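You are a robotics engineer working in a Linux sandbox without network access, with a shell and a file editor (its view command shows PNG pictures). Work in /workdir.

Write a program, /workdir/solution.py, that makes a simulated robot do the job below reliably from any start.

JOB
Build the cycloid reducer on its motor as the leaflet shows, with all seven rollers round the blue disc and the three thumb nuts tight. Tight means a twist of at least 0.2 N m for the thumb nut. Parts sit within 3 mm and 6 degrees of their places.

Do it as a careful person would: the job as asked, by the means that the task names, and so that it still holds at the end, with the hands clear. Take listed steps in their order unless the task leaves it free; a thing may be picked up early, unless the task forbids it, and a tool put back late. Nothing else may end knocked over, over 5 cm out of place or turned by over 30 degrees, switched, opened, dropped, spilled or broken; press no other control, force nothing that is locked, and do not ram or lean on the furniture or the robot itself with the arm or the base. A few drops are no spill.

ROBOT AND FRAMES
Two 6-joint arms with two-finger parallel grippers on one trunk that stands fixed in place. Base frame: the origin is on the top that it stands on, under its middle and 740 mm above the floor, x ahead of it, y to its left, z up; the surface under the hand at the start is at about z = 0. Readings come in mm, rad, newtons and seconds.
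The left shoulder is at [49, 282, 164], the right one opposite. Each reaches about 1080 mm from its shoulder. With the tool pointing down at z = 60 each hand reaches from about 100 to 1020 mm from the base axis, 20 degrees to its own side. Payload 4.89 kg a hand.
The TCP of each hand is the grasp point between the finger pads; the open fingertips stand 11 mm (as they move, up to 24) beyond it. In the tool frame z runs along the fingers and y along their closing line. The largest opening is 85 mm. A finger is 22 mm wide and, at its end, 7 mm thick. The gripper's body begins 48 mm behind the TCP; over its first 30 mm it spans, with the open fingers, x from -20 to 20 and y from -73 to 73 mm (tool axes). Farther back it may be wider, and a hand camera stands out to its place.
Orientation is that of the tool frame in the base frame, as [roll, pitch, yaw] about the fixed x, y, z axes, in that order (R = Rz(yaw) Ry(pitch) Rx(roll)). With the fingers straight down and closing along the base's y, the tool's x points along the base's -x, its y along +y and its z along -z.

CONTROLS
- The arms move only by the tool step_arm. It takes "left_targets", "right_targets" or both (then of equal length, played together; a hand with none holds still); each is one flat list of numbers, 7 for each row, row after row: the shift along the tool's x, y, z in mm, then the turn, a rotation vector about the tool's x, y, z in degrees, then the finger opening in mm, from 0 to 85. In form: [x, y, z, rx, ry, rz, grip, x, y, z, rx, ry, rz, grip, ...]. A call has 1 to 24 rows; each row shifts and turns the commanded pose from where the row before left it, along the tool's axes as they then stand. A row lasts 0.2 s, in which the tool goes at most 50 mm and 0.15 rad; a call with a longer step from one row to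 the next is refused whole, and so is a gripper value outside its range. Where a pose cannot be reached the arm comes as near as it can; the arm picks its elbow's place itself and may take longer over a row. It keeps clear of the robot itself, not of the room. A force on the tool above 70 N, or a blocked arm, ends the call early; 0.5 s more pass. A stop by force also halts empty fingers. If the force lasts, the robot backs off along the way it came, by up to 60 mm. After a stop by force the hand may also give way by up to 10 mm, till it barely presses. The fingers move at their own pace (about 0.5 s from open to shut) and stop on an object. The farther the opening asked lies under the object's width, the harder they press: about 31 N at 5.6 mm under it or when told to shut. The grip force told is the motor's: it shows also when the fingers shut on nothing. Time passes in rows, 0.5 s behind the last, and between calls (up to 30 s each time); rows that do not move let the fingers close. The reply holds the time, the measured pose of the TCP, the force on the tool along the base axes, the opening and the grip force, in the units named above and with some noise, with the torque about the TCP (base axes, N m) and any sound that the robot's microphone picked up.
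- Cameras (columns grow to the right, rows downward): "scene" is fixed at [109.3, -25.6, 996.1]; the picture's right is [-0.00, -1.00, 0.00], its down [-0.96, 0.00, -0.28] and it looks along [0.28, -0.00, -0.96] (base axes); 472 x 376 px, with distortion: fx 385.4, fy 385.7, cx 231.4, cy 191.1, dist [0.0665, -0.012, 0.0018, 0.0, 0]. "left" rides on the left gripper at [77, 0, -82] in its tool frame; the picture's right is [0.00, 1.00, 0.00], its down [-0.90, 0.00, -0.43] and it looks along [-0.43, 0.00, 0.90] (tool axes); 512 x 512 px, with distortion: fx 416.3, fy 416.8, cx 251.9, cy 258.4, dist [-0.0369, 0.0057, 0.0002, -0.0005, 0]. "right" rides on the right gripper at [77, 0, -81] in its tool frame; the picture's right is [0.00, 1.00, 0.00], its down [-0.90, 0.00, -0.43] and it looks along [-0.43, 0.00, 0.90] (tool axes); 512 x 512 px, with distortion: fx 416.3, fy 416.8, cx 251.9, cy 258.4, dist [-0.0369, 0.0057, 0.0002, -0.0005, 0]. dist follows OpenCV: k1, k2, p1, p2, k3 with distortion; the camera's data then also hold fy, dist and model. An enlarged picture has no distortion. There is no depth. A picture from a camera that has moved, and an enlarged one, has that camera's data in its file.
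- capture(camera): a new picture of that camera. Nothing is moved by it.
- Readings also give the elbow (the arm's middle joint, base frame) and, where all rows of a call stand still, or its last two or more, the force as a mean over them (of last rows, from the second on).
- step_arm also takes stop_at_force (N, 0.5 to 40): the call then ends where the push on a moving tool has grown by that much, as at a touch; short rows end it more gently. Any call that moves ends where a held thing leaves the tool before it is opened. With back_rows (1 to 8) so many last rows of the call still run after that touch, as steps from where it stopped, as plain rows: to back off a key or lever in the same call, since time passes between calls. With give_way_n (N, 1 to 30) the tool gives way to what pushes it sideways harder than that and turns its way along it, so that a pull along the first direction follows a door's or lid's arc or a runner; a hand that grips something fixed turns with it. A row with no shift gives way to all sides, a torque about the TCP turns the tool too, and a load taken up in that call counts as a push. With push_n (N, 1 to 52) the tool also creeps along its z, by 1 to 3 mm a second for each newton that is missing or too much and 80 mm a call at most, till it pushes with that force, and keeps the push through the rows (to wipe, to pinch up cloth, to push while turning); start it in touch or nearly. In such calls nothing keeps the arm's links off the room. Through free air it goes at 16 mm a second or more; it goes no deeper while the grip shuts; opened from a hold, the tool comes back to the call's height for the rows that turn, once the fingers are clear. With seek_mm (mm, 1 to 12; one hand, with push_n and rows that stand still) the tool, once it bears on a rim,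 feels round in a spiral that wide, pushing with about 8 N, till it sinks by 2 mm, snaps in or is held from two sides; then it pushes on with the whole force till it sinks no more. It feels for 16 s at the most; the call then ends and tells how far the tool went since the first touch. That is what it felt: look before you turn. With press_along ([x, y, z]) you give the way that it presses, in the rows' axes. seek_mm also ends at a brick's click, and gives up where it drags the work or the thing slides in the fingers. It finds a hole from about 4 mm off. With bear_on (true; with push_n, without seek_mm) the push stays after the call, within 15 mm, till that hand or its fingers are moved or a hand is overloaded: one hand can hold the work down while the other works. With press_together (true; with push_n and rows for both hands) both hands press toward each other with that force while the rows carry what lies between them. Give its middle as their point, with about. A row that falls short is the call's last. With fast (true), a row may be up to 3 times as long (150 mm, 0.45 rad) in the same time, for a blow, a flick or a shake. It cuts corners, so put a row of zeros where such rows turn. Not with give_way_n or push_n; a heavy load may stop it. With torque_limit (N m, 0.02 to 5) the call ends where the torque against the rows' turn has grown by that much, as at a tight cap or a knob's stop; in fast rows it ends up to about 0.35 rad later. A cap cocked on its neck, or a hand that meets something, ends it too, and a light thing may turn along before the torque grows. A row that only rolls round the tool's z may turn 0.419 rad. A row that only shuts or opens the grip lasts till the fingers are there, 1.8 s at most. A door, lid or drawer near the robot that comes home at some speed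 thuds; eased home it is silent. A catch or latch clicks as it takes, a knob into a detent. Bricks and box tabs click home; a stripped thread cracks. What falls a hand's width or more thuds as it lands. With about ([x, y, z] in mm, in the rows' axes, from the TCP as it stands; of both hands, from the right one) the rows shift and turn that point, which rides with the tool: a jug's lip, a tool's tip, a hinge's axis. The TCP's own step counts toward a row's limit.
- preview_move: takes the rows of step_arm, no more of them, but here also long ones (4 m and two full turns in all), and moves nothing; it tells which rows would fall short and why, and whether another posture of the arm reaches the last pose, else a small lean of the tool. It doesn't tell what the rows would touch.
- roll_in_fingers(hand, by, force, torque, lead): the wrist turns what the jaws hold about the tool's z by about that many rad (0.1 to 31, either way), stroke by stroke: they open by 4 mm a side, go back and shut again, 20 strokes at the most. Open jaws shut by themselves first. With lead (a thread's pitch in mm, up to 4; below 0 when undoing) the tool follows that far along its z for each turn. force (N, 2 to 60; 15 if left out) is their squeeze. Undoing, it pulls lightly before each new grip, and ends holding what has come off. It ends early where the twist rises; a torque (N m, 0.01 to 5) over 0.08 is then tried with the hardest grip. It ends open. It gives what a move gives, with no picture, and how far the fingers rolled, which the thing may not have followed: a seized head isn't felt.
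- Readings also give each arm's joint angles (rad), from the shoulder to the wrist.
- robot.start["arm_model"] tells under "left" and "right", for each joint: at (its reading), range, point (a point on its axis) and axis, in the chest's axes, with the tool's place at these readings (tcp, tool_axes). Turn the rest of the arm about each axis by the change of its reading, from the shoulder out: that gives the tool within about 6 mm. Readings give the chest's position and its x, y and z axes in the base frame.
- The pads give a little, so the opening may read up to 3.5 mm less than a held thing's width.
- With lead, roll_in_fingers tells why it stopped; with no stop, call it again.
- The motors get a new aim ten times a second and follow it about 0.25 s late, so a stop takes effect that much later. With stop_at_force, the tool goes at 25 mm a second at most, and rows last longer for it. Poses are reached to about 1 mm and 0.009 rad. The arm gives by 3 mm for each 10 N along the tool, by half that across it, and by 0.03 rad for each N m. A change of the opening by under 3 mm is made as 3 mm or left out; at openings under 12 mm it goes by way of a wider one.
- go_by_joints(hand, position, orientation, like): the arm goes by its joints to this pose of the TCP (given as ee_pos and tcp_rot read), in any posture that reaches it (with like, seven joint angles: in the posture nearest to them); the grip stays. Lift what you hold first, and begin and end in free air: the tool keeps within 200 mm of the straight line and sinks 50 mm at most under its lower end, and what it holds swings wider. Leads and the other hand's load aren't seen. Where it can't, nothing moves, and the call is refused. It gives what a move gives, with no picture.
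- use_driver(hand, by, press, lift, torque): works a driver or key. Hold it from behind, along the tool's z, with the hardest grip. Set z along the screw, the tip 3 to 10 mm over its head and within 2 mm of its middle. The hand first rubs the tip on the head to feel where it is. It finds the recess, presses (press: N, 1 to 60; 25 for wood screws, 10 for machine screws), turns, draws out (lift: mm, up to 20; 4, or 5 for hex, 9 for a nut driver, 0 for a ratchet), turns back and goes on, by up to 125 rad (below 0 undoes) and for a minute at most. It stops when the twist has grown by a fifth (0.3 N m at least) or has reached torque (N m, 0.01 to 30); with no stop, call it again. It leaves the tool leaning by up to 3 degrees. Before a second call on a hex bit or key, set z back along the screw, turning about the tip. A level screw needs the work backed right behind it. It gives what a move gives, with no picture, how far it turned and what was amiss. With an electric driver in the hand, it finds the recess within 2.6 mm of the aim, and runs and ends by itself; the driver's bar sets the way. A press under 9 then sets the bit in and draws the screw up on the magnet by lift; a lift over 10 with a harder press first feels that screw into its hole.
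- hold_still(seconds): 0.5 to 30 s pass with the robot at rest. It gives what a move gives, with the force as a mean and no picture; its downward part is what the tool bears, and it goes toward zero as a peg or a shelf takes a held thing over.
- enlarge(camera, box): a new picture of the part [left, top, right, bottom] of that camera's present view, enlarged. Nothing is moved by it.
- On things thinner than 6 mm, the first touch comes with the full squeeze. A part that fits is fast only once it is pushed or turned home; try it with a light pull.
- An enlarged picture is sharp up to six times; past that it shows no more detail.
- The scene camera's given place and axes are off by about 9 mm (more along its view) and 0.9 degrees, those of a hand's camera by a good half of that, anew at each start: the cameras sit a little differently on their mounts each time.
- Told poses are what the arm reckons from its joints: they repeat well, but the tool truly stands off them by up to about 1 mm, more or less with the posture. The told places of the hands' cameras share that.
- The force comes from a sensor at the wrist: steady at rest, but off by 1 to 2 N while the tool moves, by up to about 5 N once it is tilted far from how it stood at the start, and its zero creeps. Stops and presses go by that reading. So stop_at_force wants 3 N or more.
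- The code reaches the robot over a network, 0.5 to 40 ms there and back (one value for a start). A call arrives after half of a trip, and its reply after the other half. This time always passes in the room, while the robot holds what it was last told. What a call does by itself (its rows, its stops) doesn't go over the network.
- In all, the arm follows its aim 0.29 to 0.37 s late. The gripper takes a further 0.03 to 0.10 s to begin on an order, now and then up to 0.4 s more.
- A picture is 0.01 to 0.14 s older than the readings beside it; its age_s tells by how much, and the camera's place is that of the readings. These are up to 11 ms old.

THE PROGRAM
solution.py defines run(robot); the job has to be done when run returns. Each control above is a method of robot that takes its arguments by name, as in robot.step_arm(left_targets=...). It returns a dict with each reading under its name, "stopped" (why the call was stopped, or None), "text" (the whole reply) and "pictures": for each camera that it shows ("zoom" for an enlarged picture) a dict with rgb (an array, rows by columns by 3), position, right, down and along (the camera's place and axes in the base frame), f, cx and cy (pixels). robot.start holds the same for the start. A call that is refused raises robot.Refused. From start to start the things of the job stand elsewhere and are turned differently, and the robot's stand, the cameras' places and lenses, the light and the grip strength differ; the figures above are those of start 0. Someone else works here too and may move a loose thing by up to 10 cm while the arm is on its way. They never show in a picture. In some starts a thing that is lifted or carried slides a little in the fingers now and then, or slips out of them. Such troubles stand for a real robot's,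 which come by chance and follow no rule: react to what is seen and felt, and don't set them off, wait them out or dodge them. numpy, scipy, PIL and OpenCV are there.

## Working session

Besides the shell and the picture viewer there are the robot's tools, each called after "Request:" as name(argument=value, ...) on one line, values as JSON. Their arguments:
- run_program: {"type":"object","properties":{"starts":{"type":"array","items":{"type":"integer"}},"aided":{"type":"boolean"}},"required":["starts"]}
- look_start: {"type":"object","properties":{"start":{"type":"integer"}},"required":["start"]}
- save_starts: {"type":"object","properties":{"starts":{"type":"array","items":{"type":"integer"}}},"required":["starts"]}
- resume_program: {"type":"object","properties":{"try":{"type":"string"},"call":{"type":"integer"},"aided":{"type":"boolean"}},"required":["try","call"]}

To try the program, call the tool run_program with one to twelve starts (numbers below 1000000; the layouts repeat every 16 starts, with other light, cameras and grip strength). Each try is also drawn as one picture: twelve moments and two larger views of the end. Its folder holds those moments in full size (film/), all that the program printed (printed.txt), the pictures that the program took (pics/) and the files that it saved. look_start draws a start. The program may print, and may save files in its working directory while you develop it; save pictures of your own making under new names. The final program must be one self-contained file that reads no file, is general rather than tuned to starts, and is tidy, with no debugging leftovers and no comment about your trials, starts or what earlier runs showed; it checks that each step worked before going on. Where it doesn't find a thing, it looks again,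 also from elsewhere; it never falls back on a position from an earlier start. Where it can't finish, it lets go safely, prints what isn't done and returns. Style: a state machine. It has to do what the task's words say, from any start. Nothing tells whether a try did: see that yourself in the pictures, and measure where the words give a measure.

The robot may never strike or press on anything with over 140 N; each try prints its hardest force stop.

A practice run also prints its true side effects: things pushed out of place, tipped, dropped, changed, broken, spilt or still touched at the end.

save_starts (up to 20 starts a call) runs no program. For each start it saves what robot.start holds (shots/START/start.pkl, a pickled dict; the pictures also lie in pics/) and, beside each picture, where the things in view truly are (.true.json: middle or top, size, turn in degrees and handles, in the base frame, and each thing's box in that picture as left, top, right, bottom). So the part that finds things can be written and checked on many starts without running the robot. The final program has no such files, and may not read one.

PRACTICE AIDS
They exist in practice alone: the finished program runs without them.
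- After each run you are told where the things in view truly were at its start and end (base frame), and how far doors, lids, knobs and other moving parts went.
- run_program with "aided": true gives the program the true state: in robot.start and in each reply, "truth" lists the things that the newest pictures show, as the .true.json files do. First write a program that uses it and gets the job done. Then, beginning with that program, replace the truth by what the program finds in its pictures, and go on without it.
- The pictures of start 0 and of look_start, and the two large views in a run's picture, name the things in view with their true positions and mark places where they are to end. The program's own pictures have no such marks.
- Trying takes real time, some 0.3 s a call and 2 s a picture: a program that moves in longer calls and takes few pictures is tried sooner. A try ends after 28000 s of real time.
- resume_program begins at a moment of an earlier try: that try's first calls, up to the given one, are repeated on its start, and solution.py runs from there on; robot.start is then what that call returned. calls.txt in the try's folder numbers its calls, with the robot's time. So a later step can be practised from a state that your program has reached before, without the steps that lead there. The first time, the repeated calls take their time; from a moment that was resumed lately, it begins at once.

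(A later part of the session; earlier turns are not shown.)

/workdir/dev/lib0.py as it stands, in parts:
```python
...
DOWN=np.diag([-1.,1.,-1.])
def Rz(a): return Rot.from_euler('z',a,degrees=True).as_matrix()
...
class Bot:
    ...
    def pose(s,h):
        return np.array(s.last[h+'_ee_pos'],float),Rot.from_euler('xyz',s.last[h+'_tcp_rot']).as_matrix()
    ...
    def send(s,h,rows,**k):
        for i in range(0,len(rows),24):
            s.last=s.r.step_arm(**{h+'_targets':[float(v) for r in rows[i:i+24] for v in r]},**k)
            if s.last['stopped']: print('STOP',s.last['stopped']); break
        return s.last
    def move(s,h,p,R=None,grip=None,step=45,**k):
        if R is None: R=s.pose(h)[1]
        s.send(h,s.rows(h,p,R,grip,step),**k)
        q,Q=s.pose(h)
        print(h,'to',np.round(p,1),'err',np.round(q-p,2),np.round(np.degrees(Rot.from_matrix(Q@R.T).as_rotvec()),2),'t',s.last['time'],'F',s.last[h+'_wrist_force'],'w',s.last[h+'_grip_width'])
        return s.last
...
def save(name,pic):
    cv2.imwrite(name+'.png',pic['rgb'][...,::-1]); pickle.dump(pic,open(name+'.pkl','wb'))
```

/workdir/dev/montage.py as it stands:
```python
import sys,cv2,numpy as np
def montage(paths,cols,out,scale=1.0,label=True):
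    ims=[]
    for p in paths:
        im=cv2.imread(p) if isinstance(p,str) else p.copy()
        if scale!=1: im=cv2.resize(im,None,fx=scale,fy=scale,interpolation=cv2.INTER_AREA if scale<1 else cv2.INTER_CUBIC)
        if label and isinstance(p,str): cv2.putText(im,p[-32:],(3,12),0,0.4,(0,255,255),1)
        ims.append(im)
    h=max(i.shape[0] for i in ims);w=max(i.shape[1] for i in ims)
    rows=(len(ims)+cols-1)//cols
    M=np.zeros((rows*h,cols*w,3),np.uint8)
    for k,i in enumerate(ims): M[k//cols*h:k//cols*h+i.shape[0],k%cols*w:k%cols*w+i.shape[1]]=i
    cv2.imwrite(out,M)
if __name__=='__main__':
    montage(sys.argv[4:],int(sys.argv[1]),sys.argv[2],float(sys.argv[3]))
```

```bash
cd /workdir/runs; d=$(ls -d 0* | tail -1); echo $d; cat $d/printed.txt | cut -c1-170; cd $d; python3 ../../dev/montage.py 3 ../../dev/m1.png 1 fing85.png fing25.png fing0.png mast1.png mast2.png
```

```text
005_start0
left to [450 420 350] err [-0.3 -0.7  0. ] [-0.21 -0.11 -0.09] t 1.7 F [0.3, -0.6, 0.1] w 85.0
right to [ 400 -200  200] err [ 0.1  0.  -0.2] [ 0.02 -0.11 -0.02] t 3.6 F [0.8, -0.1, -0.6] w 85.0
right to [ 420 -150  100] err [-0.5  0.2 -0.1] [-0.09  0.23 -0.02] t 5.0 F [0.5, 0.3, -0.1] w 85.0
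hold [ 419.6 -149.9  100. ] [-0.03  0.11 -0.02] 6.0 [0.4, 0.4, 0.0] 85.0 None
hold [ 419.6 -149.9  100. ] [-0.03  0.11 -0.02] 7.0 [0.4, 0.4, 0.1] 85.0 None
[0, 0, 0] [ 419.6 -149.9  100. ] [-0.03  0.11 -0.02] 7.9 [0.3, 0.3, 0.1] 85.0 None
[0.2, 0, 0] [ 419.6 -149.9  100. ] [-0.03  0.11 -0.02] 8.8 [0.4, 0.1, 0.2] 85.0 None
[0.2, 0, 0] [ 419.6 -149.9  100. ] [-0.03  0.11 -0.02] 9.7 [0.4, 0.0, 0.1] 85.0 None
[0.2, 0, 0] [ 419.6 -149.9  100. ] [-0.03  0.11 -0.02] 10.6 [0.5, 0.1, 0.0] 85.0 None
[0.2, 0, 0] [ 419.6 -149.9  100. ] [-0.03  0.11 -0.02] 11.5 [0.4, 0.3, -0.1] 85.0 None
[0.2, 0, 0] [ 418.5 -150.1  100.1] [ 0.02 -0.   -0.03] 12.4 [0.4, -0.3, -0.1] 85.0 None
[-0.2, 0, 0] [ 418.5 -150.1  100. ] [ 0.02  0.11 -0.03] 13.3 [0.4, 0.0, -0.1] 85.0 None
[-0.2, 0, 0] [ 419.6 -150.1   99.9] [ 0.02  0.11 -0.03] 14.2 [0.2, 0.0, -0.1] 85.0 None
[-0.2, 0, 0] [ 419.6 -150.1  100. ] [ 0.02  0.11 -0.03] 15.2 [0.3, 0.0, 0.0] 85.0 None
[-0.2, 0, 0] [ 419.6 -150.1  100. ] [ 0.02  0.11 -0.03] 16.1 [0.1, 0.2, 0.0] 85.0 None
[-0.2, 0, 0] [ 419.6 -150.1  100. ] [ 0.02  0.11 -0.03] 17.0 [0.2, -0.1, 0.0] 85.0 None
[0, 0.3, 0] [ 419.6 -150.1  100. ] [ 0.02  0.11 -0.03] 17.9 [0.1, 0.1, 0.0] 85.0 None
[0, 0.3, 0] [ 419.4 -149.    99.9] [ 0.02  0.11 -0.03] 18.8 [0.3, 0.0, -0.1] 85.0 None
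[0, 0.3, 0] [ 419.4 -149.    99.9] [ 0.02  0.11 -0.03] 19.7 [0.2, -0.3, 0.0] 85.0 None
[0, -0.3, 0] [ 419.4 -149.    99.9] [ 0.02  0.11 -0.03] 20.6 [0.5, -0.1, -0.2] 85.0 None
[0, -0.3, 0] [ 419.4 -149.    99.9] [ 0.02  0.11 -0.03] 21.5 [0.2, 0.0, -0.2] 85.0 None
[0, -0.3, 0] [ 419.4 -149.9   99.9] [ 0.02  0.11 -0.03] 22.4 [0.0, 0.7, 0.1] 85.0 None
[0, 0, 1] [ 419.6 -149.8   98.8] [ 0.02  0.11 -0.03] 23.3 [0.2, 0.7, 0.2] 85.0 None
[0, 0, 1] [ 419.6 -149.8   97.8] [ 0.02  0.11 -0.03] 24.2 [-0.2, 0.8, 0.1] 85.0 None
[0, 0, 1] [ 419.4 -149.8   96.7] [ 0.02  0.11 -0.03] 25.1 [0.2, 0.6, 0.2] 85.0 None
[0, 0, 5] [ 419.7 -149.9   92.4] [ 0.02 -0.   -0.03] 26.1 [0.6, -0.2, -0.1] 85.0 None
[0, 0, 5] [ 419.4 -150.    87.2] [ 0.02  0.11 -0.03] 27.0 [0.2, -0.3, -0.1] 85.0 None
[0, 0, -5] [ 419.5 -149.9   92.3] [ 0.02 -0.   -0.03] 27.9 [0.3, 0.3, -0.5] 85.0 None
[0, 0, -5] [ 419.5 -150.    96.7] [ 0.02  0.11 -0.03] 28.8 [0.4, -0.3, 0.3] 85.0 None
[0, 0, 20] [ 419.6 -149.8   76.9] [ 0.02  0.11 -0.03] 29.7 [0.8, -0.6, 0.1] 85.0 None
[0, 0, -20] [ 419.5 -149.7   96.8] [ 0.02  0.11 -0.03] 30.6 [0.3, -0.1, 0.4] 85.0 None
[0, 0, 20] [ 419.6 -149.8   76.9] [ 0.02  0.11 -0.03] 31.5 [0.1, -0.1, 0.1] 85.0 None
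[0, 0, -20] [ 419.4 -149.8   96.6] [ 0.02  0.11 -0.03] 32.4 [0.4, 0.0, -0.6] 85.0 None
right to [ 440 -200   40] err [ 0.6 -0.3  0.6] [0.09 0.23 0.09] t 33.5 F [0.4, -0.1, 0.6] w 85.0
STOP stopped in row 18 (right hand): the force on the tool changed by as much as was asked; the commanded pose now lies on the row's line, as far along as the tool got
('touch', 85) [ 440.2 -200.1   10.7] [ 0.02  0.11 -0.03] 38.9 [1.2, -0.6, 1.1] 85.0 stopped in row 18 (right hand): the force on the tool changed by as much as was asked;
hold [ 440.2 -200.1   10.8] [ 0.02  0.11 -0.03] 39.9 [0.7, -0.7, 0.8] 85.0 None
right to [ 440 -200   40] err [ 0.1  0.2 -0.1] [-0.03 -0.4  -0.02] t 41.5 F [0.2, 0.0, -0.1] w 60.1
STOP stopped in row 13 (right hand): the force on the tool changed by as much as was asked; the commanded pose now lies on the row's line, as far along as the tool got
('touch', 60) [ 440.2 -199.8   19. ] [-0.03 -0.4  -0.02] 46.0 [-1.0, -0.2, 0.7] 60.1 stopped in row 13 (right hand): the force on the tool changed by as much as was asked
hold [ 440.2 -199.8   19. ] [-0.03 -0.4  -0.02] 47.0 [-0.9, -0.4, 0.3] 60.1 None
right to [ 440 -200   40] err [-0.1 -0.1  0. ] [-0.03  0.11 -0.02] t 48.6 F [0.5, -0.4, -0.1] w 40.2
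STOP stopped in row 11 (right hand): the force on the tool changed by as much as was asked; the commanded pose now lies on the row's line, as far along as the tool got
('touch', 40) [ 440.3 -199.8   22.3] [-0.03  0.11 -0.02] 52.6 [1.1, -1.0, -0.1] 40.2 stopped in row 11 (right hand): the force on the tool changed by as much as was asked
hold [ 440.3 -199.8   22.3] [-0.03  0.11 -0.02] 53.6 [1.0, -0.8, -0.3] 40.2 None
right to [ 440 -200   40] err [-0.5  0.   0.2] [-0.03  0.11 -0.02] t 55.3 F [-0.1, -0.6, 0.1] w 25.4
STOP stopped in row 11 (right hand): the force on the tool changed by as much as was asked; the commanded pose now lies on the row's line, as far along as the tool got
('touch', 25) [ 440.1 -199.9   23.8] [-0.03  0.11 -0.02] 59.2 [0.1, -0.7, 1.4] 25.4 stopped in row 11 (right hand): the force on the tool changed by as much as was asked;
hold [ 440.1 -200.    23.8] [-0.03  0.11 -0.02] 60.2 [0.1, -0.7, 0.9] 25.4 None
right to [ 440 -200   40] err [-0.1  0.   0.2] [-0.03  0.11 -0.02] t 61.9 F [-0.3, -0.3, -0.6] w 12.5
STOP stopped in row 11 (right hand): the force on the tool changed by as much as was asked; the commanded pose now lies on the row's line, as far along as the tool got
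('touch', 12) [ 440.4 -199.8   24.2] [-0.03  0.11 -0.02] 65.8 [-0.2, 0.6, 0.1] 12.5 stopped in row 11 (right hand): the force on the tool changed by as much as was asked;
hold [ 440.4 -199.8   24.2] [-0.03  0.11 -0.02] 66.8 [-0.3, 0.4, 0.2] 12.5 None
right to [ 440 -200   40] err [-0.8  0.2 -0.4] [-0.03  0.11 -0.02] t 68.4 F [0.4, -0.1, 0.0] w 0.0
STOP stopped in row 11 (right hand): the force on the tool changed by as much as was asked; the commanded pose now lies on the row's line, as far along as the tool got
('touch', 0) [ 439.9 -199.8   23.9] [-0.03  0.11 -0.02] 72.4 [-0.8, -0.5, 1.1] 0.0 stopped in row 11 (right hand): the force on the tool changed by as much as was asked; 
hold [ 439.9 -199.8   23.9] [-0.03  0.11 -0.02] 73.4 [-0.6, -0.6, 0.8] 0.0 None
time: 73.4
left_ee_pos: [449.8, 419.4, 350.2]
left_tcp_rot: [3.141, 0.0, 3.141]
left_wrist_force: [0.5, -0.7, 0.0]
left_mean force: [0.25, -0.67, -0.06]
left_ft_torque: [0.09, 0.06, -0.02]
left_grip_width: 85.0
left_finger_force: 0.1
left_joint angles: [-0.349, -0.298, 0.0, 1.813, 1.515, 1.571, -0.351]
left_elbow: [-55.0, 371.0, 570.0]
right_ee_pos: [439.9, -199.8, 23.9]
right_tcp_rot: [-3.141, -0.002, -3.142]
right_wrist_force: [-0.6, -0.6, 0.8]
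right_mean force: [-0.66, -0.56, 0.71]
right_ft_torque: [0.08, -0.09, -0.01]
right_grip_width: 0.0
right_finger_force: 23.6
right_joint angles: [0.215, 0.201, 0.0, 2.302, 2.499, 1.571, 0.215]
right_elbow: [140.8, -395.0, 581.1]
chest position: [-0.1, 0.1, 164.1]
chest axes: [[1.0, 0.0, 0.0], [0.0, 1.0, 0.0], [0.0, 0.0, 1.0]]
right to [ 420 -150  200] err [-1.8 -1.2 -0.3] [-0.03  0.   -0.02] t 75.1 F [0.1, -0.2, 0.5] w 84.6
right to [335.6 -78.  148.4] err [0.4  0.3  0.55] [ 0.29 -0.3   0.07] t 76.8 F [0.1, -0.1, 0.6] w 84.6
right to [292.2 -78.  154.2] err [ 0.29 -0.6  -0.37] [0.03 0.17 0.21] t 78.4 F [0.9, -0.5, -0.1] w 84.6
right to [259.5 -78.  145.5] err [-0.26  0.    0.03] [-0.19 -0.28 -0.16] t 79.7 F [0.8, -0.2, -0.9] w 84.6
right to [296.6 -85.6 154.2] err [-0.31  0.61 -0.47] [0.22 0.38 0.08] t 82.1 F [-0.2, -1.5, 0.1] w 84.6
right to [318.3 -48.  148.4] err [ 0.   -0.66  0.75] [-0.18 -0.35  0.09] t 83.6 F [-0.3, -1.0, 1.2] w 84.6
right to [305.4 -85.6 154.2] err [-0.29 -0.09 -0.77] [0.15 0.19 0.13] t 86.2 F [0.6, 0.0, 0.6] w 84.6
right to [309.7 -79.5 154.2] err [0.95 0.03 0.23] [-0.16  0.26 -0.31] t 88.3 F [0.0, -0.6, -0.4] w 84.6
right to [266.9 -72.  148.4] err [-0.13  0.09  0.15] [ 0.38 -0.4   0.01] t 89.8 F [1.6, -0.5, -0.7] w 84.6
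right to [ 301.  -127.3  141.5] err [-0.9  -0.23 -0.61] [-0.19  0.34  0.14] t 93.0 F [-0.2, 0.6, -0.7] w 84.6
right to [266.5 -78.  208.4] err [-0.08 -0.1   0.03] [-0.09 -0.29 -0.21] t 96.1 F [1.2, -1.0, -0.3] w 84.6
right to [296.6 -70.4 154.2] err [0.39 0.49 0.13] [-0.25  0.43  0.09] t 98.5 F [0.1, -0.3, -0.2] w 84.6
right to [276.4 -35.3 141.5] err [-0.06  0.33 -0.51] [ 0.49 -0.24  0.01] t 100.0 F [0.9, -1.1, -0.4] w 84.6
right to [305.4 -70.4 154.2] err [0.41 0.09 0.23] [-0.51 -0.08 -0.01] t 102.6 F [0.2, 0.1, -0.6] w 84.6
right to [ 283.7 -108.   148.4] err [-0.1   0.16  0.55] [0.12 0.02 0.03] t 104.1 F [0.2, 0.0, -0.9] w 84.6
right to [ 350 -200  250] err [-0.3 -0.5 -1.2] [ 0.09 -0.11  0.02] t 108.1 F [0.3, -0.7, 0.1] w 84.6
right to [ 350 -200  250] err [-0.3 -0.5  0.6] [ 0.29  0.21 -0.07] t 111.2 F [0.5, -1.3, -1.2] w 84.6
right to [ 168.  -200.3  375.3] err [-0.03  0.95 -0.88] [-0.35 -0.53 -0.01] t 113.3 F [-1.2, 0.8, -0.7] w 84.6
right to [257.4 -45.4 375.3] err [-1.24  0.19 -0.58] [-0.2   0.46  0.19] t 115.0 F [-0.6, 0.1, 0.3] w 84.6
```

View /workdir/dev/m1.png

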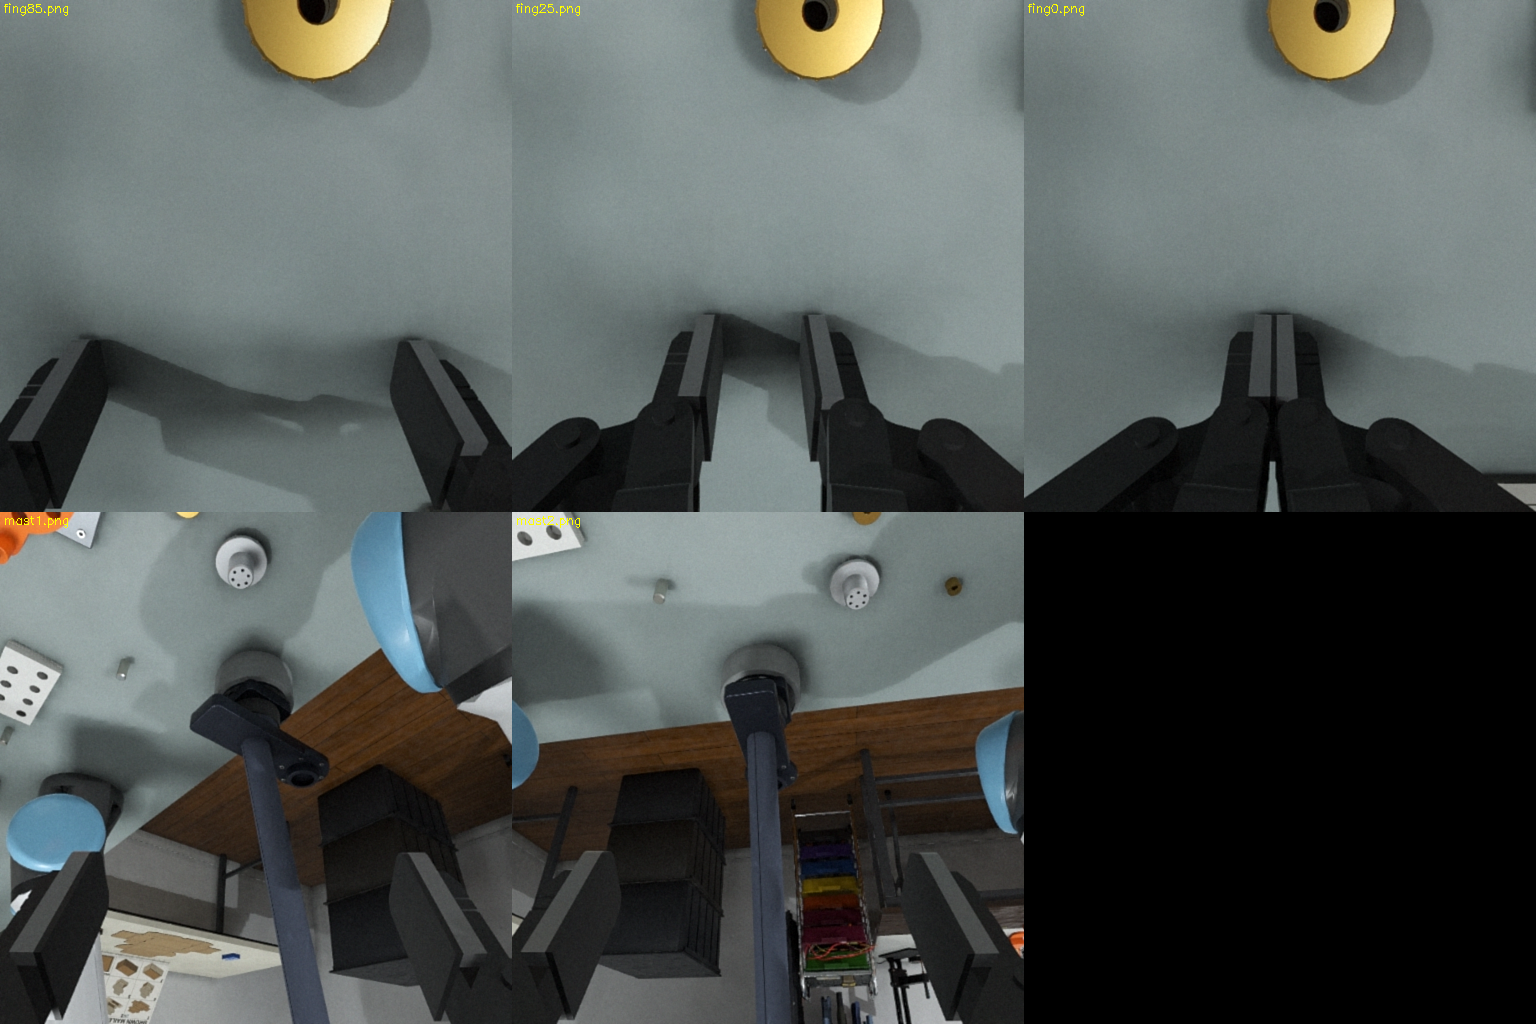

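```bash
cd /workdir; cat dev/lib0.py > solution.py; cat >> solution.py <<'E'
def run(robot):
    b=Bot(robot); h='right'
    b.move('left',[450,420,350],DOWN)
    rng=np.random.default_rng(0)
    log=[]
    for yaw in (0,30):
        b.move(h,[420,-150,130],Rz(yaw)@DOWN)
        for i in range(40):
            d=rng.normal(0,1,3)*(0.5 if i<20 else 3)
            b.send(h,[list(d)+[0,0,0,85],[0,0,0,0,0,0,85]])
            log.append((yaw,d,*b.pose(h)))
    for i in range(25):
        d=rng.normal(0,1,3)*0.4
        b.send(h,[[0,0,0]+list(d)+[85],[0,0,0,0,0,0,85]])
        log.append((-1,d,*b.pose(h)))
    pickle.dump(log,open('q.pkl','wb'))
    r=robot.preview_move(right_targets=[0,0,-50,0,0,0,85]); print(r)
    for tgt in ([11,114,30],[2,-102,30],[60,-250,30],[120,240,30]):
        p0,R0=b.pose(h)
        r=robot.preview_move(right_targets=list(R0.T@(np.array(tgt)+[0,0,120]-p0))+[0,0,0,85, 0,0,120,0,0,0,85]); print(tgt,r)
E
```

```text
(no output)
```

Request:
run_program(starts=[0], aided=true)

```text
start 0: the program ran to its end; ended at 122 s after 113 calls; force stops 0; side effects: none; picture: runs/006_start0/film.png
truly, at the start (base frame, mm): reducer housing middle [301.0, -78.0, 46.0], turned 9.0 degrees; eccentric cam middle [92.0, -222.0, 6.0], turned -167.0 degrees; cam bearing middle [555.0, -180.0, 6.0], turned 137.0 degrees; lobed disc middle [403.0, -321.0, 5.0], turned 45.0 degrees; steel roller middle [143.0, 79.0, 15.0], turned 6.0 degrees; steel roller middle [438.0, 120.0, 15.0], turned 156.0 degrees; steel roller middle [220.0, 309.0, 15.0], turned 96.0 degrees; steel roller middle [262.0, 292.0, 15.0], turned 43.0 degrees; steel roller middle [400.0, 89.0, 15.0], turned 2.0 degrees; steel roller middle [434.0, 86.0, 15.0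], turned 95.0 degrees; steel roller middle [385.0, 49.0, 15.0], turned -180.0 degrees; output flange middle [116.0, -118.0, 20.0], turned -6.0 degrees; reducer cover middle [392.0, 250.0, 8.0], turned 92.0 degrees; output bearing middle [297.0, -319.0, 6.0], turned 86.0 degrees; thumb nut middle [186.0, -129.0, 7.0], turned -178.0 degrees; thumb nut middle [351.0, -188.0, 7.0], turned -45.0 degrees
truly, at the end (base frame, mm): reducer housing middle [301.0, -78.0, 46.0], turned 9.0 degrees; eccentric cam middle [92.0, -222.0, 6.0], turned -167.0 degrees; cam bearing middle [555.0, -180.0, 6.0], turned 137.0 degrees; lobed disc middle [403.0, -321.0, 5.0], turned 45.0 degrees; steel roller middle [143.0, 79.0, 15.0], turned 6.0 degrees; steel roller middle [438.0, 120.0, 15.0], turned 156.0 degrees; steel roller middle [220.0, 309.0, 15.0], turned 96.0 degrees; steel roller middle [262.0, 292.0, 15.0], turned 43.0 degrees; steel roller middle [400.0, 89.0, 15.0], turned 2.0 degrees; steel roller middle [434.0, 86.0, 15.0], turned 95.0 degrees; steel roller middle [385.0, 49.0, 15.0], turned -180.0 degrees; output flange middle [116.0, -118.0, 20.0], turned -6.0 degrees; reducer cover middle [392.0, 250.0, 8.0], turned 92.0 degrees; output bearing middle [297.0, -319.0, 6.0], turned 86.0 degrees; thumb nut middle [186.0, -129.0, 7.0], turned -178.0 degrees; thumb nut middle [351.0, -188.0, 7.0], turned -45.0 degrees
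m would meet the other arm; short by 109.0 mm and 0.0 rad; no clear posture reaches the last pose from here)', 'right hand would fall short': 'row 1, 2 (row 1: the arm would meet the other arm; short by 109.0 mm and 0.0 rad; no clear posture reaches the last pose from here)', 'truth': [{'name': 'reducer housing', 'centre': [301.0, -78.0, 46.0], 'size': [126.0, 131.0, 92.0], 'yaw': 9.0, 'tilt': 0, 'foot_top_z': [0.0, 93.0]}, {'name': 'eccentric cam', 'centre': [92.0, -222.0, 6.0], 'size': [15.0, 15.0, 12.0], 'yaw': -167.0, 'tilt': 0, 'foot_top_z': [0.0, 12.0]}, {'name': 'cam bearing', 'centre': [555.0, -180.0, 6.0], 'size': [24.0, 24.0, 12.0], 'yaw': 137.0, 'tilt': 0, 'foot_top_z': [0.0, 12.0]}, {'name': 'lobed disc', 'centre': [403.0, -321.0, 5.0], 'size': [53.0, 58.0, 10.0], 'yaw': 45.0, 'tilt': 0, 'foot_top_z': [0.0, 10.0]}, {'name': 'steel roller', 'centre': [143.0, 79.0, 15.0], 'size': [12.0, 12.0, 30.0], 'yaw': 6.0, 'tilt': 0, 'foot_top_z': [0.0, 30.0]}, {'name': 'steel roller', 'centre': [438.0, 120.0, 15.0], 'size': [12.0, 12.0, 30.0], 'yaw': 156.0, 'tilt': 0, 'foot_top_z': [0.0, 30.0]}, {'name': 'steel roller', 'centre': [220.0, 309.0, 15.0], 'size': [12.0, 12.0, 30.0], 'yaw': 96.0, 'tilt': 0, 'foot_top_z': [0.0, 30.0]}, {'name': 'steel roller', 'centre': [262.0, 292.0, 15.0], 'size': [12.0, 12.0, 30.0], 'yaw': 43.0, 'tilt': 0, 'foot_top_z': [0.0, 30.0]}, {'name': 'steel roller', 'centre': [400.0, 89.0, 15.0], 'size': [12.0, 12.0, 30.0], 'yaw': 2.0, 'tilt': 0, 'foot_top_z': [0.0, 30.0]}, {'name': 'steel roller', 'centre': [434.0, 86.0, 15.0], 'size': [12.0, 12.0, 30.0], 'yaw': 95.0, 'tilt': 0, 'foot_top_z': [0.0, 30.0]}, {'name': 'steel roller', 'centre': [385.0, 49.0, 15.0], 'size': [12.0, 12.0, 30.0], 'yaw': -180.0, 'tilt': 0, 'foot_top_z': [0.0, 30.0]}, {'name':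 'output flange', 'centre': [116.0, -118.0, 20.0], 'size': [50.0, 50.0, 40.0], 'yaw': -6.0, 'tilt': 0, 'foot_top_z': [0.0, 40.0]}, {'name': 'reducer cover', 'centre': [392.0, 250.0, 8.0], 'size': [126.0, 113.0, 16.0], 'yaw': 92.0, 'tilt': 0, 'foot_top_z': [0.0, 16.0]}, {'name': 'output bearing', 'centre': [297.0, -319.0, 6.0], 'size': [37.0, 37.0, 12.0], 'yaw': 86.0, 'tilt': 0, 'foot_top_z': [0.0, 12.0]}, {'name': 'thumb nut', 'centre': [186.0, -129.0, 7.0], 'size': [26.0, 26.0, 14.0], 'yaw': -178.0, 'tilt': 0, 'foot_top_z': [0.0, 14.0]}, {'name': 'thumb nut', 'centre': [351.0, -188.0, 7.0], 'size': [26.0, 26.0, 14.0], 'yaw': -45.0, 'tilt': 0, 'foot_top_z': [0.0, 14.0]}], 'pictures': {}}
```

```bash
cd /workdir/runs; d=$(ls -d 0* | tail -1); cd $d; sed -e "s/'truth.*//" printed.txt | cut -c1-900; python3 - <<'E'
import pickle,numpy as np
from scipy.spatial.transform import Rotation as Rot
L=pickle.load(open('q.pkl','rb'))
import matplotlib; matplotlib.use('Agg'); import matplotlib.pyplot as plt
f,a=plt.subplots(2,3,figsize=(15,9))
for k,yaw in enumerate((0,30)):
    l=[x for x in L if x[0]==yaw]
    P=np.array([x[2] for x in l]); C=np.cumsum([x[3]@x[1] for x in l],0)+[420,-150,130]
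    a[k,0].plot(P[:,0],P[:,1],'o'); a[k,0].set_aspect('equal'); a[k,0].grid()
    a[k,1].plot(P-C,'.-'); a[k,2].plot(C[:,2],P[:,2],'o'); a[k,2].grid()
plt.savefig('../../dev/m1.png',dpi=80)
l=[x for x in L if x[0]==-1]
R0=l[0][3]
C=np.cumsum([x[1] for x in l],0)
for x,c in zip(l,C): print(np.round(c,2),np.round(np.degrees(Rot.from_matrix(R0.T@x[3]).as_rotvec()),2),x[2])
E
```

```text
left to [450 420 350] err [-0.3 -0.7  0. ] [-0.21 -0.11 -0.09] t 1.7 F [0.3, -0.6, 0.1] w 85.0
right to [ 420 -150  130] err [-0.1  0.4  0.4] [-0.09 -0.    0.03] t 3.9 F [0.5, -0.3, -0.3] w 85.0
right to [ 420 -150  130] err [0.  0.  0.3] [ 0.19 -0.15 -0.11] t 49.7 F [0.2, 0.3, -0.7] w 85.0
{'stopped': None, 'text': 'every row is in reach', 'every row is in reach': '', 
[11, 114, 30] {'stopped': None, 'text': "right hand would fall short: row 2 (row 2: the arm would meet the robot's body; short by 96.0 mm and 0.0 rad; no clear posture reaches the last pose from here; it does with the tool turned by [-0.262, 0.052, 0.0] rad about the base axes)", 'right hand would fall short': "row 2 (row 2: the arm would meet the robot's body; short by 96.0 mm and 0.0 rad; no clear posture reaches the last pose from here; it does with the tool turned by [-0.262, 0.052, 0.0] rad about the base axes)", 
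[2, -102, 30] {'stopped': None, 'text': 'every row is in reach', 'every row is in reach': '', 
[60, -250, 30] {'stopped': None, 'text': "right hand would fall short: row 1, 2 (row 1: the arm would meet the robot's body; short by 53.0 mm and 0.0 rad; no clear posture reaches the last pose from here; it does with the tool turned by [-0.436, -0.279, 0.0] rad about the base axes)", 'right hand would fall short': "row 1, 2 (row 1: the arm would meet the robot's body; short by 53.0 mm and 0.0 rad; no clear posture reaches the last pose from here; it does with the tool turned by [-0.436, -0.279, 0.0] rad about the base axes)", 
[120, 240, 30] {'stopped': None, 'text': 'right hand would fall short: row 1, 2 (row 1: the arm would meet the other arm; short by 109.0 mm and 0.0 rad; no clear posture reaches the last pose from here)', 'right hand would fall short': 'row 1, 2 (row 1: the arm would meet the other arm; short by 109.0 mm and 0.0 rad; no clear posture reaches the last pose from here)', Traceback (most recent call last):
  File "<stdin>", line 4, in <module>
ModuleNotFoundError: No module named 'matplotlib'
```

View /workdir/dev/m1.png

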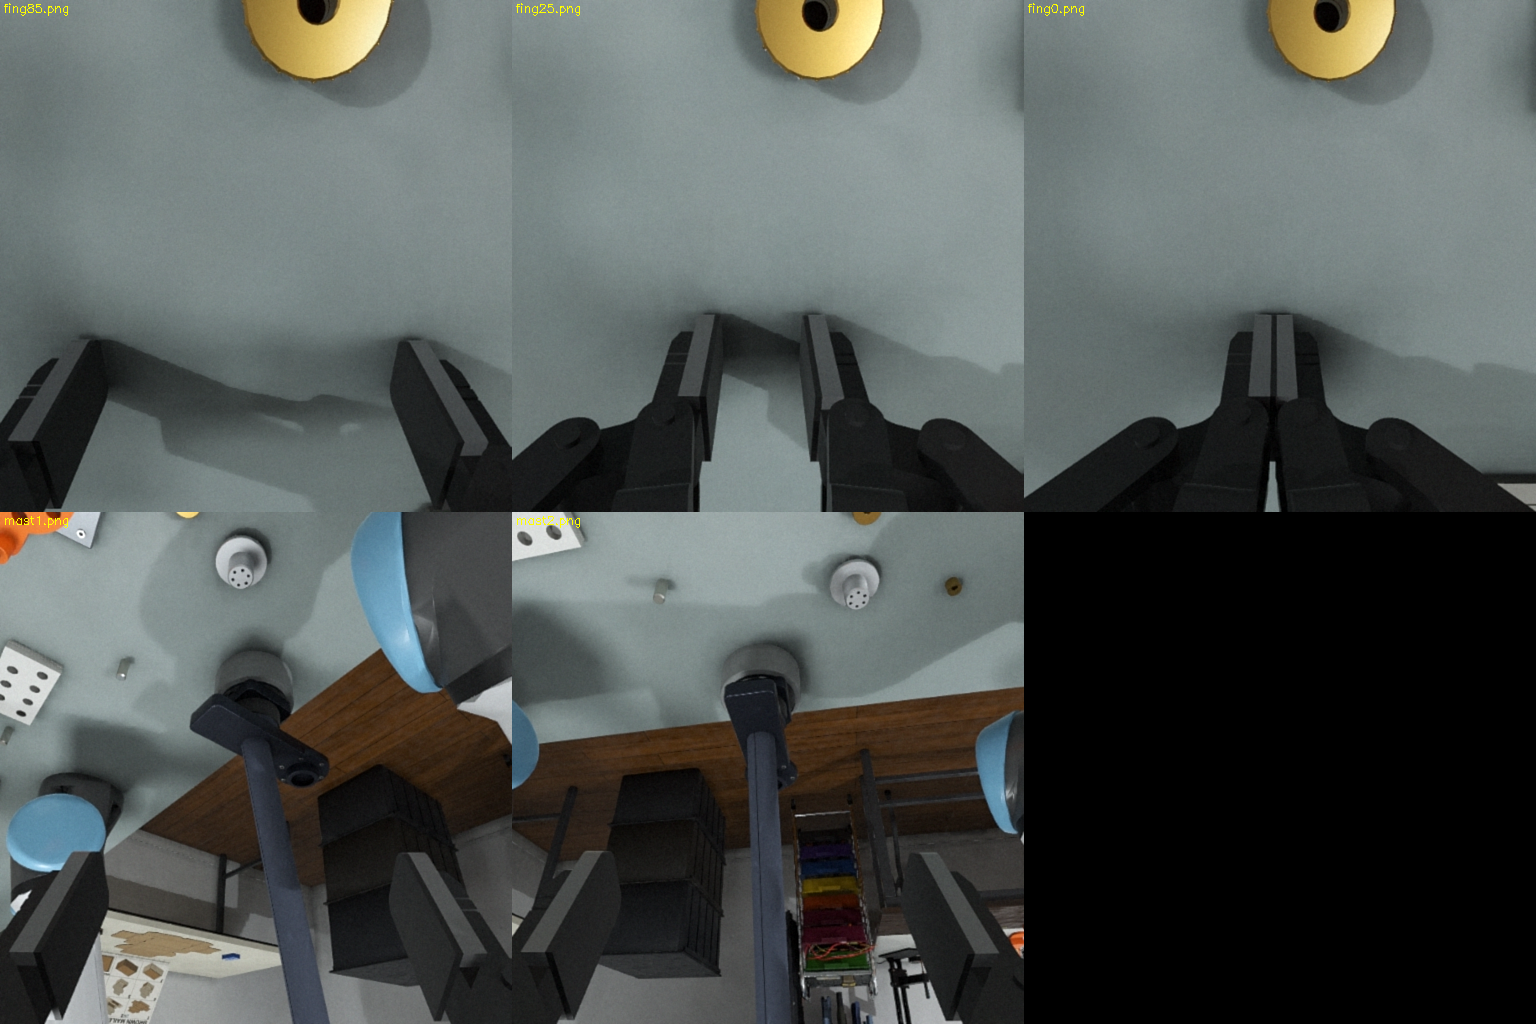

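```bash
cd /workdir/runs/006_start0; python3 - <<'E'
import pickle,numpy as np
np.set_printoptions(precision=2,suppress=True,linewidth=160)
from scipy.spatial.transform import Rotation as Rot
L=pickle.load(open('q.pkl','rb'))
for k,yaw in enumerate((0,30)):
    l=[x for x in L if x[0]==yaw]
    P=np.array([x[2] for x in l]); C=np.cumsum([x[3]@x[1] for x in l],0)+[420,-150,130]
    R=l[0][3]
    print(np.hstack([(C-[420,-150,130])@R,(P-[420,-150,130])@R,(P-C)@R])[:28]); print((P-C).std(0))
l=[x for x in L if x[0]==-1]
R0=l[0][3]
C=np.cumsum([x[1] for x in l],0)
for x,c in list(zip(l,C))[:12]: print(np.round(c,2),np.round(np.degrees(Rot.from_matrix(R0.T@x[3]).as_rotvec()),2),x[2])
E
```

```text
[[ 0.06 -0.07  0.32  0.2   0.1   0.1   0.14  0.17 -0.22]
 [ 0.12 -0.33  0.5   0.2   0.1   0.    0.08  0.43 -0.5 ]
 [ 0.77  0.14  0.15  1.2   0.    0.2   0.43 -0.14  0.05]
 [ 0.13 -0.17  0.17  0.3   0.3  -0.1   0.17  0.47 -0.27]
 [-1.03 -0.28 -0.45 -1.    0.1  -0.    0.03  0.38  0.45]
 [-1.39 -0.55 -0.61 -0.8   0.4  -1.    0.6   0.95 -0.39]
 [-1.19 -0.03 -0.68 -0.7   0.4  -0.9   0.49  0.43 -0.23]
 [-0.5  -0.36 -0.5  -0.8   0.3  -0.9  -0.29  0.66 -0.4 ]
 [-0.05 -0.32 -0.87  0.2   0.2  -0.9   0.25  0.52 -0.03]
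 [-0.51 -0.55 -0.76  0.1   0.1  -0.9   0.62  0.65 -0.14]
 [-1.02 -0.65 -0.84 -0.7  -0.4  -1.1   0.32  0.25 -0.26]
 [-0.75 -0.54 -0.66 -0.6  -0.4  -1.1   0.15  0.14 -0.44]
 [-1.08 -0.61 -0.27 -0.6  -0.4  -1.1   0.48  0.21 -0.83]
 [-0.33 -1.24  0.49 -0.5  -0.4   0.3  -0.17  0.84 -0.19]
 [ 0.34 -0.85  0.62  0.6  -0.4   0.2   0.26  0.45 -0.42]
 [ 0.19 -0.12  1.6   0.3   0.5   1.3   0.11  0.62 -0.3 ]
 [ 1.09  0.54  1.78  1.7   0.5   1.3   0.61 -0.04 -0.47]
 [ 0.48  0.54  2.1   0.6   0.3   2.3   0.11 -0.23  0.2 ]
 [-0.16  0.73  2.32  0.7   0.3   2.3   0.86 -0.43 -0.02]
 [ 0.19  0.14  1.99  0.7   0.3   2.4   0.51  0.16  0.41]
 [-1.12 -3.37  7.21 -0.51 -3.1   6.9   0.61  0.27 -0.31]
 [-2.61 -2.38  6.43 -2.21 -2.1   5.9   0.4   0.28 -0.53]
 [ 2.14  1.58  8.34  2.58  1.51  8.5   0.44 -0.07  0.16]
 [-4.47  1.74 10.39 -3.92  1.7  10.69  0.55 -0.03  0.3 ]
 [-1.46 -0.12 15.86 -0.83  0.81 16.1   0.63  0.93  0.24]
 [-5.42 -2.1  18.66 -5.34 -2.29 18.59  0.09 -0.19 -0.07]
 [-5.28  3.91 19.23 -5.14  4.11 19.69  0.13  0.2   0.46]
 [-7.18  2.77 15.96 -7.23  3.   15.48 -0.06  0.23 -0.47]]
[0.27 0.32 0.31]
[[  0.39   0.42   0.04   0.92   0.41  -0.2    0.52  -0.01  -0.24]
 [ -0.32   0.35  -0.35   0.01  -0.22  -0.2    0.33  -0.58   0.15]
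 [ -1.03   0.48  -0.63  -0.54   0.73  -0.2    0.5    0.25   0.43]
 [ -1.55  -0.04  -0.5   -1.36   0.15  -1.09   0.19   0.19  -0.6 ]
 [ -1.37   0.62  -0.5   -1.36   0.15  -1.09   0.01  -0.47  -0.59]
 [ -0.85   1.32   0.07  -0.5    0.87  -0.2    0.35  -0.46  -0.27]
 [ -2.03   1.94   0.24  -2.5    2.14  -0.29  -0.47   0.2   -0.53]
 [ -1.82   2.12   0.43  -2.45   2.06  -0.29  -0.63  -0.07  -0.72]
 [ -1.66   1.95  -0.52  -1.46   1.93  -1.19   0.2   -0.01  -0.67]
 [ -1.71   1.54   0.02  -1.71   1.78  -0.09  -0.     0.24  -0.11]
 [ -1.86   1.58  -0.4   -1.71   1.78  -0.09   0.14   0.2    0.31]
 [ -2.11   1.58  -1.15  -2.45   1.25  -1.09  -0.34  -0.33   0.06]
 [ -1.96   1.53  -1.74  -2.47   1.48  -2.09  -0.51  -0.05  -0.35]
 [ -3.16   1.78  -1.89  -2.47   1.48  -2.09   0.69  -0.31  -0.2 ]
 [ -3.42   1.66  -0.98  -3.73   1.67  -1.08  -0.3    0.01  -0.1 ]
 [ -3.45   1.71  -1.72  -3.63   1.5   -2.18  -0.18  -0.21  -0.46]
 [ -2.63   2.17  -1.19  -3.1    2.38  -0.98  -0.47   0.21   0.21]
 [ -2.6    2.63  -1.    -3.05   2.29  -0.98  -0.44  -0.33   0.02]
 [ -2.3    2.55  -1.74  -2.23   2.88  -1.99   0.06   0.33  -0.25]
 [ -1.78   1.58  -1.86  -1.51   2.02  -1.99   0.27   0.44  -0.13]
 [ -2.39  -1.55  -0.02  -2.49  -1.89   0.21  -0.1   -0.34   0.23]
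 [ -3.    -2.86   1.54  -2.89  -3.39   0.91   0.1   -0.53  -0.63]
 [ -4.42   1.31   2.59  -4.38   1.63   2.72   0.04   0.32   0.13]
 [ -5.84  -4.52  -1.33  -5.92  -3.96  -1.18  -0.07   0.56   0.15]
 [ -2.58  -4.67  -2.18  -2.49  -5.11  -1.9    0.09  -0.44   0.28]
 [  2.35  -8.52  -3.94   2.17  -8.42  -3.92  -0.18   0.1    0.02]
 [  0.93  -6.76  -5.93   1.01  -6.43  -6.01   0.09   0.34  -0.09]
 [ -0.91 -11.58  -3.74  -1.38 -11.49  -4.01  -0.46   0.08  -0.27]]
[0.29 0.31 0.33]
[ 0.52 -0.14  0.34] [0. 0. 0.] [ 429.2 -164.6  146.2]
[0.32 0.57 0.42] [-0.23  0.52  0.05] [ 429.3 -164.7  146.1]
[0.17 1.59 0.29] [-0.29  1.6  -0.01] [ 429.5 -164.6  146.1]
[-0.32  1.67  0.28] [-1.04  1.78 -0.  ] [ 429.6 -164.7  146.1]
[0.11 1.3  0.6 ] [-0.35  1.61  0.5 ] [ 429.6 -164.6  146.1]
[0.45 1.03 0.66] [-0.12  1.09  0.51] [ 429.4 -164.6  146.1]
[0.12 1.97 0.38] [-0.58  2.01  0.5 ] [ 429.6 -164.6  146. ]
[-0.06  1.54  0.24] [-0.57  2.01 -0.01] [ 429.6 -164.6  146. ]
[-0.07  1.85 -0.  ] [-0.57  2.01 -0.01] [ 429.6 -164.6  146. ]
[-0.14  1.28 -0.33] [-0.7   1.32 -0.46] [ 429.7 -164.7  147. ]
[ 0.96  1.7  -0.64] [ 0.29  2.   -0.77] [ 429.6 -164.4  146.5]
[ 0.43  1.31 -0.65] [-0.11  1.71 -0.88] [ 429.7 -164.6  146.5]
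```

```bash
cd /workdir; cat > dev/vis0.py <<'E'
import numpy as np, cv2, pickle
from scipy.spatial.transform import Rotation as Rot
from scipy import ndimage, optimize
np.set_printoptions(precision=3,suppress=True,linewidth=170)
class Pic:
    def __init__(s,d,corr=np.zeros(6)):
        s.d=d; s.rgb=d['rgb'].astype(np.float32)
        A=np.stack([d['right'],d['down'],d['along']],1); u,_,vt=np.linalg.svd(A); s.R0=u@vt; s.p0=np.array(d['position'],float)
        s.f=np.array([d['f'],d.get('fy',d['f'])]); s.c=np.array([d['cx'],d['cy']]); s.dist=d.get('dist'); s.set(corr)
    def set(s,corr):
        s.R=s.R0@Rot.from_rotvec(np.radians(corr[3:])).as_matrix(); s.p=s.p0+s.R0@corr[:3]; return s
    def project(s,P):
        q=(np.asarray(P,float)-s.p)@s.R; x=q[...,0]/q[...,2]; y=q[...,1]/q[...,2]
        if s.dist is not None:
            k1,k2,p1,p2,k3=s.dist;r2=x*x+y*y;g=1+k1*r2+k2*r2*r2+k3*r2**3
            x,y=x*g+2*p1*x*y+p2*(r2+2*x*x),y*g+p1*(r2+2*y*y)+2*p2*x*y
        return np.stack([x,y],-1)*s.f+s.c
    def sample(s,P):
        uv=s.project(P).astype(np.float32)
        return cv2.remap(s.rgb,uv[...,0],uv[...,1],cv2.INTER_CUBIC,borderMode=cv2.BORDER_REPLICATE)
    def ortho(s,c,half,res):
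        g=np.arange(-half,half+res/2,res); X,Y=np.meshgrid(g,g)
        return s.sample(np.stack([c[0]+X,c[1]+Y,0*X+c[2]],-1)),g
    def plane(s,uv,z):
        d=np.append((np.array(uv)-s.c)/s.f,1)@s.R.T
        return s.p+d*(z-s.p[2])/d[2]
def circle(c,r,n=48):
    a=np.arange(n)*2*np.pi/n; N=np.stack([np.cos(a),np.sin(a),0*a],1); return np.array(c)+r*N,N
def edges(pic,P,N,reach,w):
    s=np.linspace(-reach,reach,41); prof=pic.sample(P[:,None]+s[:,None]*N[:,None])
    if w is None: g=np.linalg.norm(ndimage.gaussian_filter1d(prof,1.5,axis=1,order=1),axis=2)
    else: g=ndimage.gaussian_filter1d(prof@np.array(w,np.float32),1.5,axis=1,order=1)
    k=g[:,1:-1].argmax(1)+1; i=np.arange(len(P)); a,b,c=g[i,k-1],g[i,k],g[i,k+1]
    off=s[k]+(s[1]-s[0])*np.clip((a-c)/(2*(a-2*b+c)-1e-9),-1,1)
    uv=pic.project(P+off[:,None]*N); T=np.cross([0,0,1],N); t=pic.project(P+off[:,None]*N+0.1*T)-uv
    n=np.stack([t[:,1],-t[:,0]],1); n/=np.linalg.norm(n,axis=1)[:,None]
    return uv,n,b
E
cat > dev/bundle.py <<'E'
import sys; sys.path.insert(0,'dev')
from vis0 import *
V=pickle.load(open('runs/005_start0/views.pkl','rb'))
for v in V:
    p,R=v['pose']; pic=Pic(v['full']); print(R.T@(pic.p-p),np.degrees(Rot.from_matrix(R.T@pic.R).as_rotvec()), v['zoom']['f'],v['zoom']['cx'],v['zoom']['cy'])
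def holes(h,Rp,r,d=(0,0)):
    L=[circle([h[0]+d[0]+Rp*np.cos(a),h[1]+d[1]+Rp*np.sin(a),h[2]],r,32) for a in np.radians(h[3])+np.arange(7)*2*np.pi/7]
    return np.vstack([l[0] for l in L]),np.vstack([l[1] for l in L])
for kind in ('zoom','full'):
    pics=[Pic(v[kind]) for v in V]
    h=np.array([301,-78,52,9+180/7]);Rp=32;r=6.2
    x=np.concatenate([h,[Rp,r],np.zeros(6),np.zeros(6*len(V))])
    for it,reach in enumerate((3,2,1,1)):
        obs=[]
        for k,pic in enumerate(pics):
            pic.set(x[6:12]+x[12+6*k:18+6*k]); d=np.zeros(2)
            if it==0:
                im,g=pic.ortho(x[:3],55,.5); X,Y=np.meshgrid(g,g); T=np.zeros(X.shape,np.float32)
                for a in np.radians(h[3])+np.arange(7)*2*np.pi/7:
                    q=np.hypot(X-32*np.cos(a),Y-32*np.sin(a)); T+=(q<8.5)*1.-2.*(q<6)
                m=cv2.matchTemplate(im[...,0].copy(),T[24:-24,24:-24],cv2.TM_CCOEFF_NORMED); j,i=np.unravel_index(m.argmax(),m.shape); d=(np.array([i,j])-24)*.5
            P,N=holes(x[:4],x[4],x[5],d); obs.append(edges(pic,P,N,reach,[1,0,0]))
        def res(x):
            P,N=holes(x[:4],x[4],x[5]); out=[]
            for k,pic in enumerate(pics):
                pic.set(x[6:12]+x[12+6*k:18+6*k]); uv,n,b=obs[k]
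                out.append(((pic.project(P)-uv)*n).sum(1)/.3)
            out.append((x[12:].reshape(-1,6)/[.4,.4,.4,.05,.05,.05]).ravel())
            return np.concatenate(out)
        s=optimize.least_squares(res,x,loss='soft_l1',x_scale='jac',max_nfev=15); x=s.x
    print(kind,x[:12],np.median(abs(s.fun))*.3); print(x[12:].reshape(-1,6))
    print(np.sqrt(np.diag(np.linalg.inv(s.jac.T@s.jac)))[:12])
    np.save('dev/x_%s.npy'%kind,x)
E
python3 dev/bundle.py
```

```text
[ 75.778  -0.818 -82.338] [-19.911 -19.947  88.358] 660.7 256.4 265.5
[ 75.549  -0.881 -81.674] [-19.941 -19.963  88.364] 656.7 251.5 254.2
[ 75.703  -0.849 -81.181] [-19.94  -19.97   88.432] 660.9 251.5 249.3
[ 77.069  -1.39  -81.513] [-19.992 -20.026  88.387] 657.4 255.6 250.9
[ 77.109  -1.413 -81.618] [-20.043 -19.913  88.378] 661.4 249.0 255.8
[ 78.009  -0.775 -81.714] [-20.055 -19.935  88.441] 658.8 255.5 248.5
[ 78.349   0.308 -81.413] [-20.038 -20.038  88.366] 663.8 258.0 245.3
[ 77.85    0.729 -80.939] [-20.019 -20.072  88.329] 659.0 255.6 253.3
[ 77.151  -1.281 -81.911] [-19.997 -19.924  88.405] 665.0 257.9 241.2
[ 75.292  -0.302 -81.777] [-19.894 -19.927  88.375] 864.5 254.5 257.8
[ 75.679   0.737 -81.609] [-19.927 -19.922  88.341] 659.0 258.8 253.3
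[ 75.566   0.534 -81.285] [-19.952 -19.935  88.349] 660.9 261.3 244.5
[ 76.809   1.262 -81.534] [-19.965 -20.006  88.339] 659.0 263.6 252.5
[ 76.625   1.448 -81.561] [-19.888 -20.042  88.331] 659.7 259.7 258.2
zoom [295.103 -76.339  61.749  35.434  22.037   4.13    1.3     0.416  58.631  -0.354  -0.211  -0.674] 0.8703096783945566
[[ 7.174 -0.337  0.096  0.028  0.001  0.001]
 [ 5.312  1.826  0.672  0.014  1.009  0.058]
 [-0.516  1.064 -0.216  0.009 -0.043 -0.075]
 [-0.028 -1.195 -0.059 -0.109 -0.332 -0.295]
 [ 1.714  5.53   0.027 -0.023  0.036  0.001]
 [ 0.14  -1.078 -0.509 -0.023 -0.051  0.175]
 [-0.309 -0.158 -0.103  0.008  0.418 -0.007]
 [ 5.265  4.611 -0.702 -0.02   0.01   0.035]
 [-3.735 13.356  0.243  2.817  0.282  0.588]
 [-0.659 -0.644 19.349  0.076 -0.014 -0.028]
 [-0.37   0.374  0.252  0.007 -0.042  0.099]
 [-6.59  -0.438 -0.634 -0.721 -1.038 -0.408]
 [-0.007 -0.039  0.82   0.012  0.02  -0.072]
 [ 0.41  -1.869 -0.365 -0.008  0.006  0.001]]
[ 1.236  0.483  1.471  0.233  3.834  0.719  0.444  0.472 24.645  0.05   0.118  0.222]
full [299.961 -77.922  57.445  35.929   7.538   1.366  -0.271  -0.167 151.983  -1.012   0.886  -1.003] 2.3934495133875417
[[ 1.874 -0.909 -0.062 -0.01   0.002  0.017]
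 [ 2.969  0.507 -0.264  0.023 -0.009  0.028]
 [-0.191 -0.272  1.327 -0.4    0.028  0.982]
 [ 0.001 -0.733 -0.441  0.006 -1.794 -0.45 ]
 [ 0.781  2.01   0.097 -0.004 -0.003  0.017]
 [ 1.692  0.365 -0.738  1.832 -2.925  0.202]
 [-1.031 -0.392  0.395  0.087  1.357 -0.079]
 [ 2.046  0.851 -0.352 -0.006  0.022 -0.085]
 [-2.448  5.805 -0.994  4.271 -0.061  1.202]
 [-1.237 -1.746 47.431 -0.489  0.482 -0.123]
 [ 0.171  0.104 -0.138  0.017 -0.295  0.023]
 [-3.541  0.846 -0.007  0.031 -0.015 -0.243]
 [-0.368 -1.484  0.81  -0.729 -0.011  0.063]
 [ 0.554 -1.196  0.334 -0.051  0.06  -0.054]]
[ 0.513  0.363  1.082  0.437  1.733  0.314  0.328  0.528 10.989  0.115  0.294  0.409]
```

```bash
cd /workdir; cat > dev/t.py <<'E'
import sys; sys.path.insert(0,'dev')
from vis0 import *
from montage import montage
V=pickle.load(open('runs/005_start0/views.pkl','rb'))
ims=[]
for v in V[:8]:
    im,g=Pic(v['zoom']).ortho([301,-78,50],75,.4); im=np.clip(im,0,255).astype(np.uint8)[::-1,:,::-1].copy()
    for a in np.radians(9+180/7)+np.arange(7)*2*np.pi/7: cv2.circle(im,(int((75+32*np.cos(a))/.4),int((75-32*np.sin(a))/.4)),15,(0,255,0))
    ims.append(im)
montage(ims,4,'dev/m1.png')
E
python3 dev/t.py
```

```text
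(no output)
```

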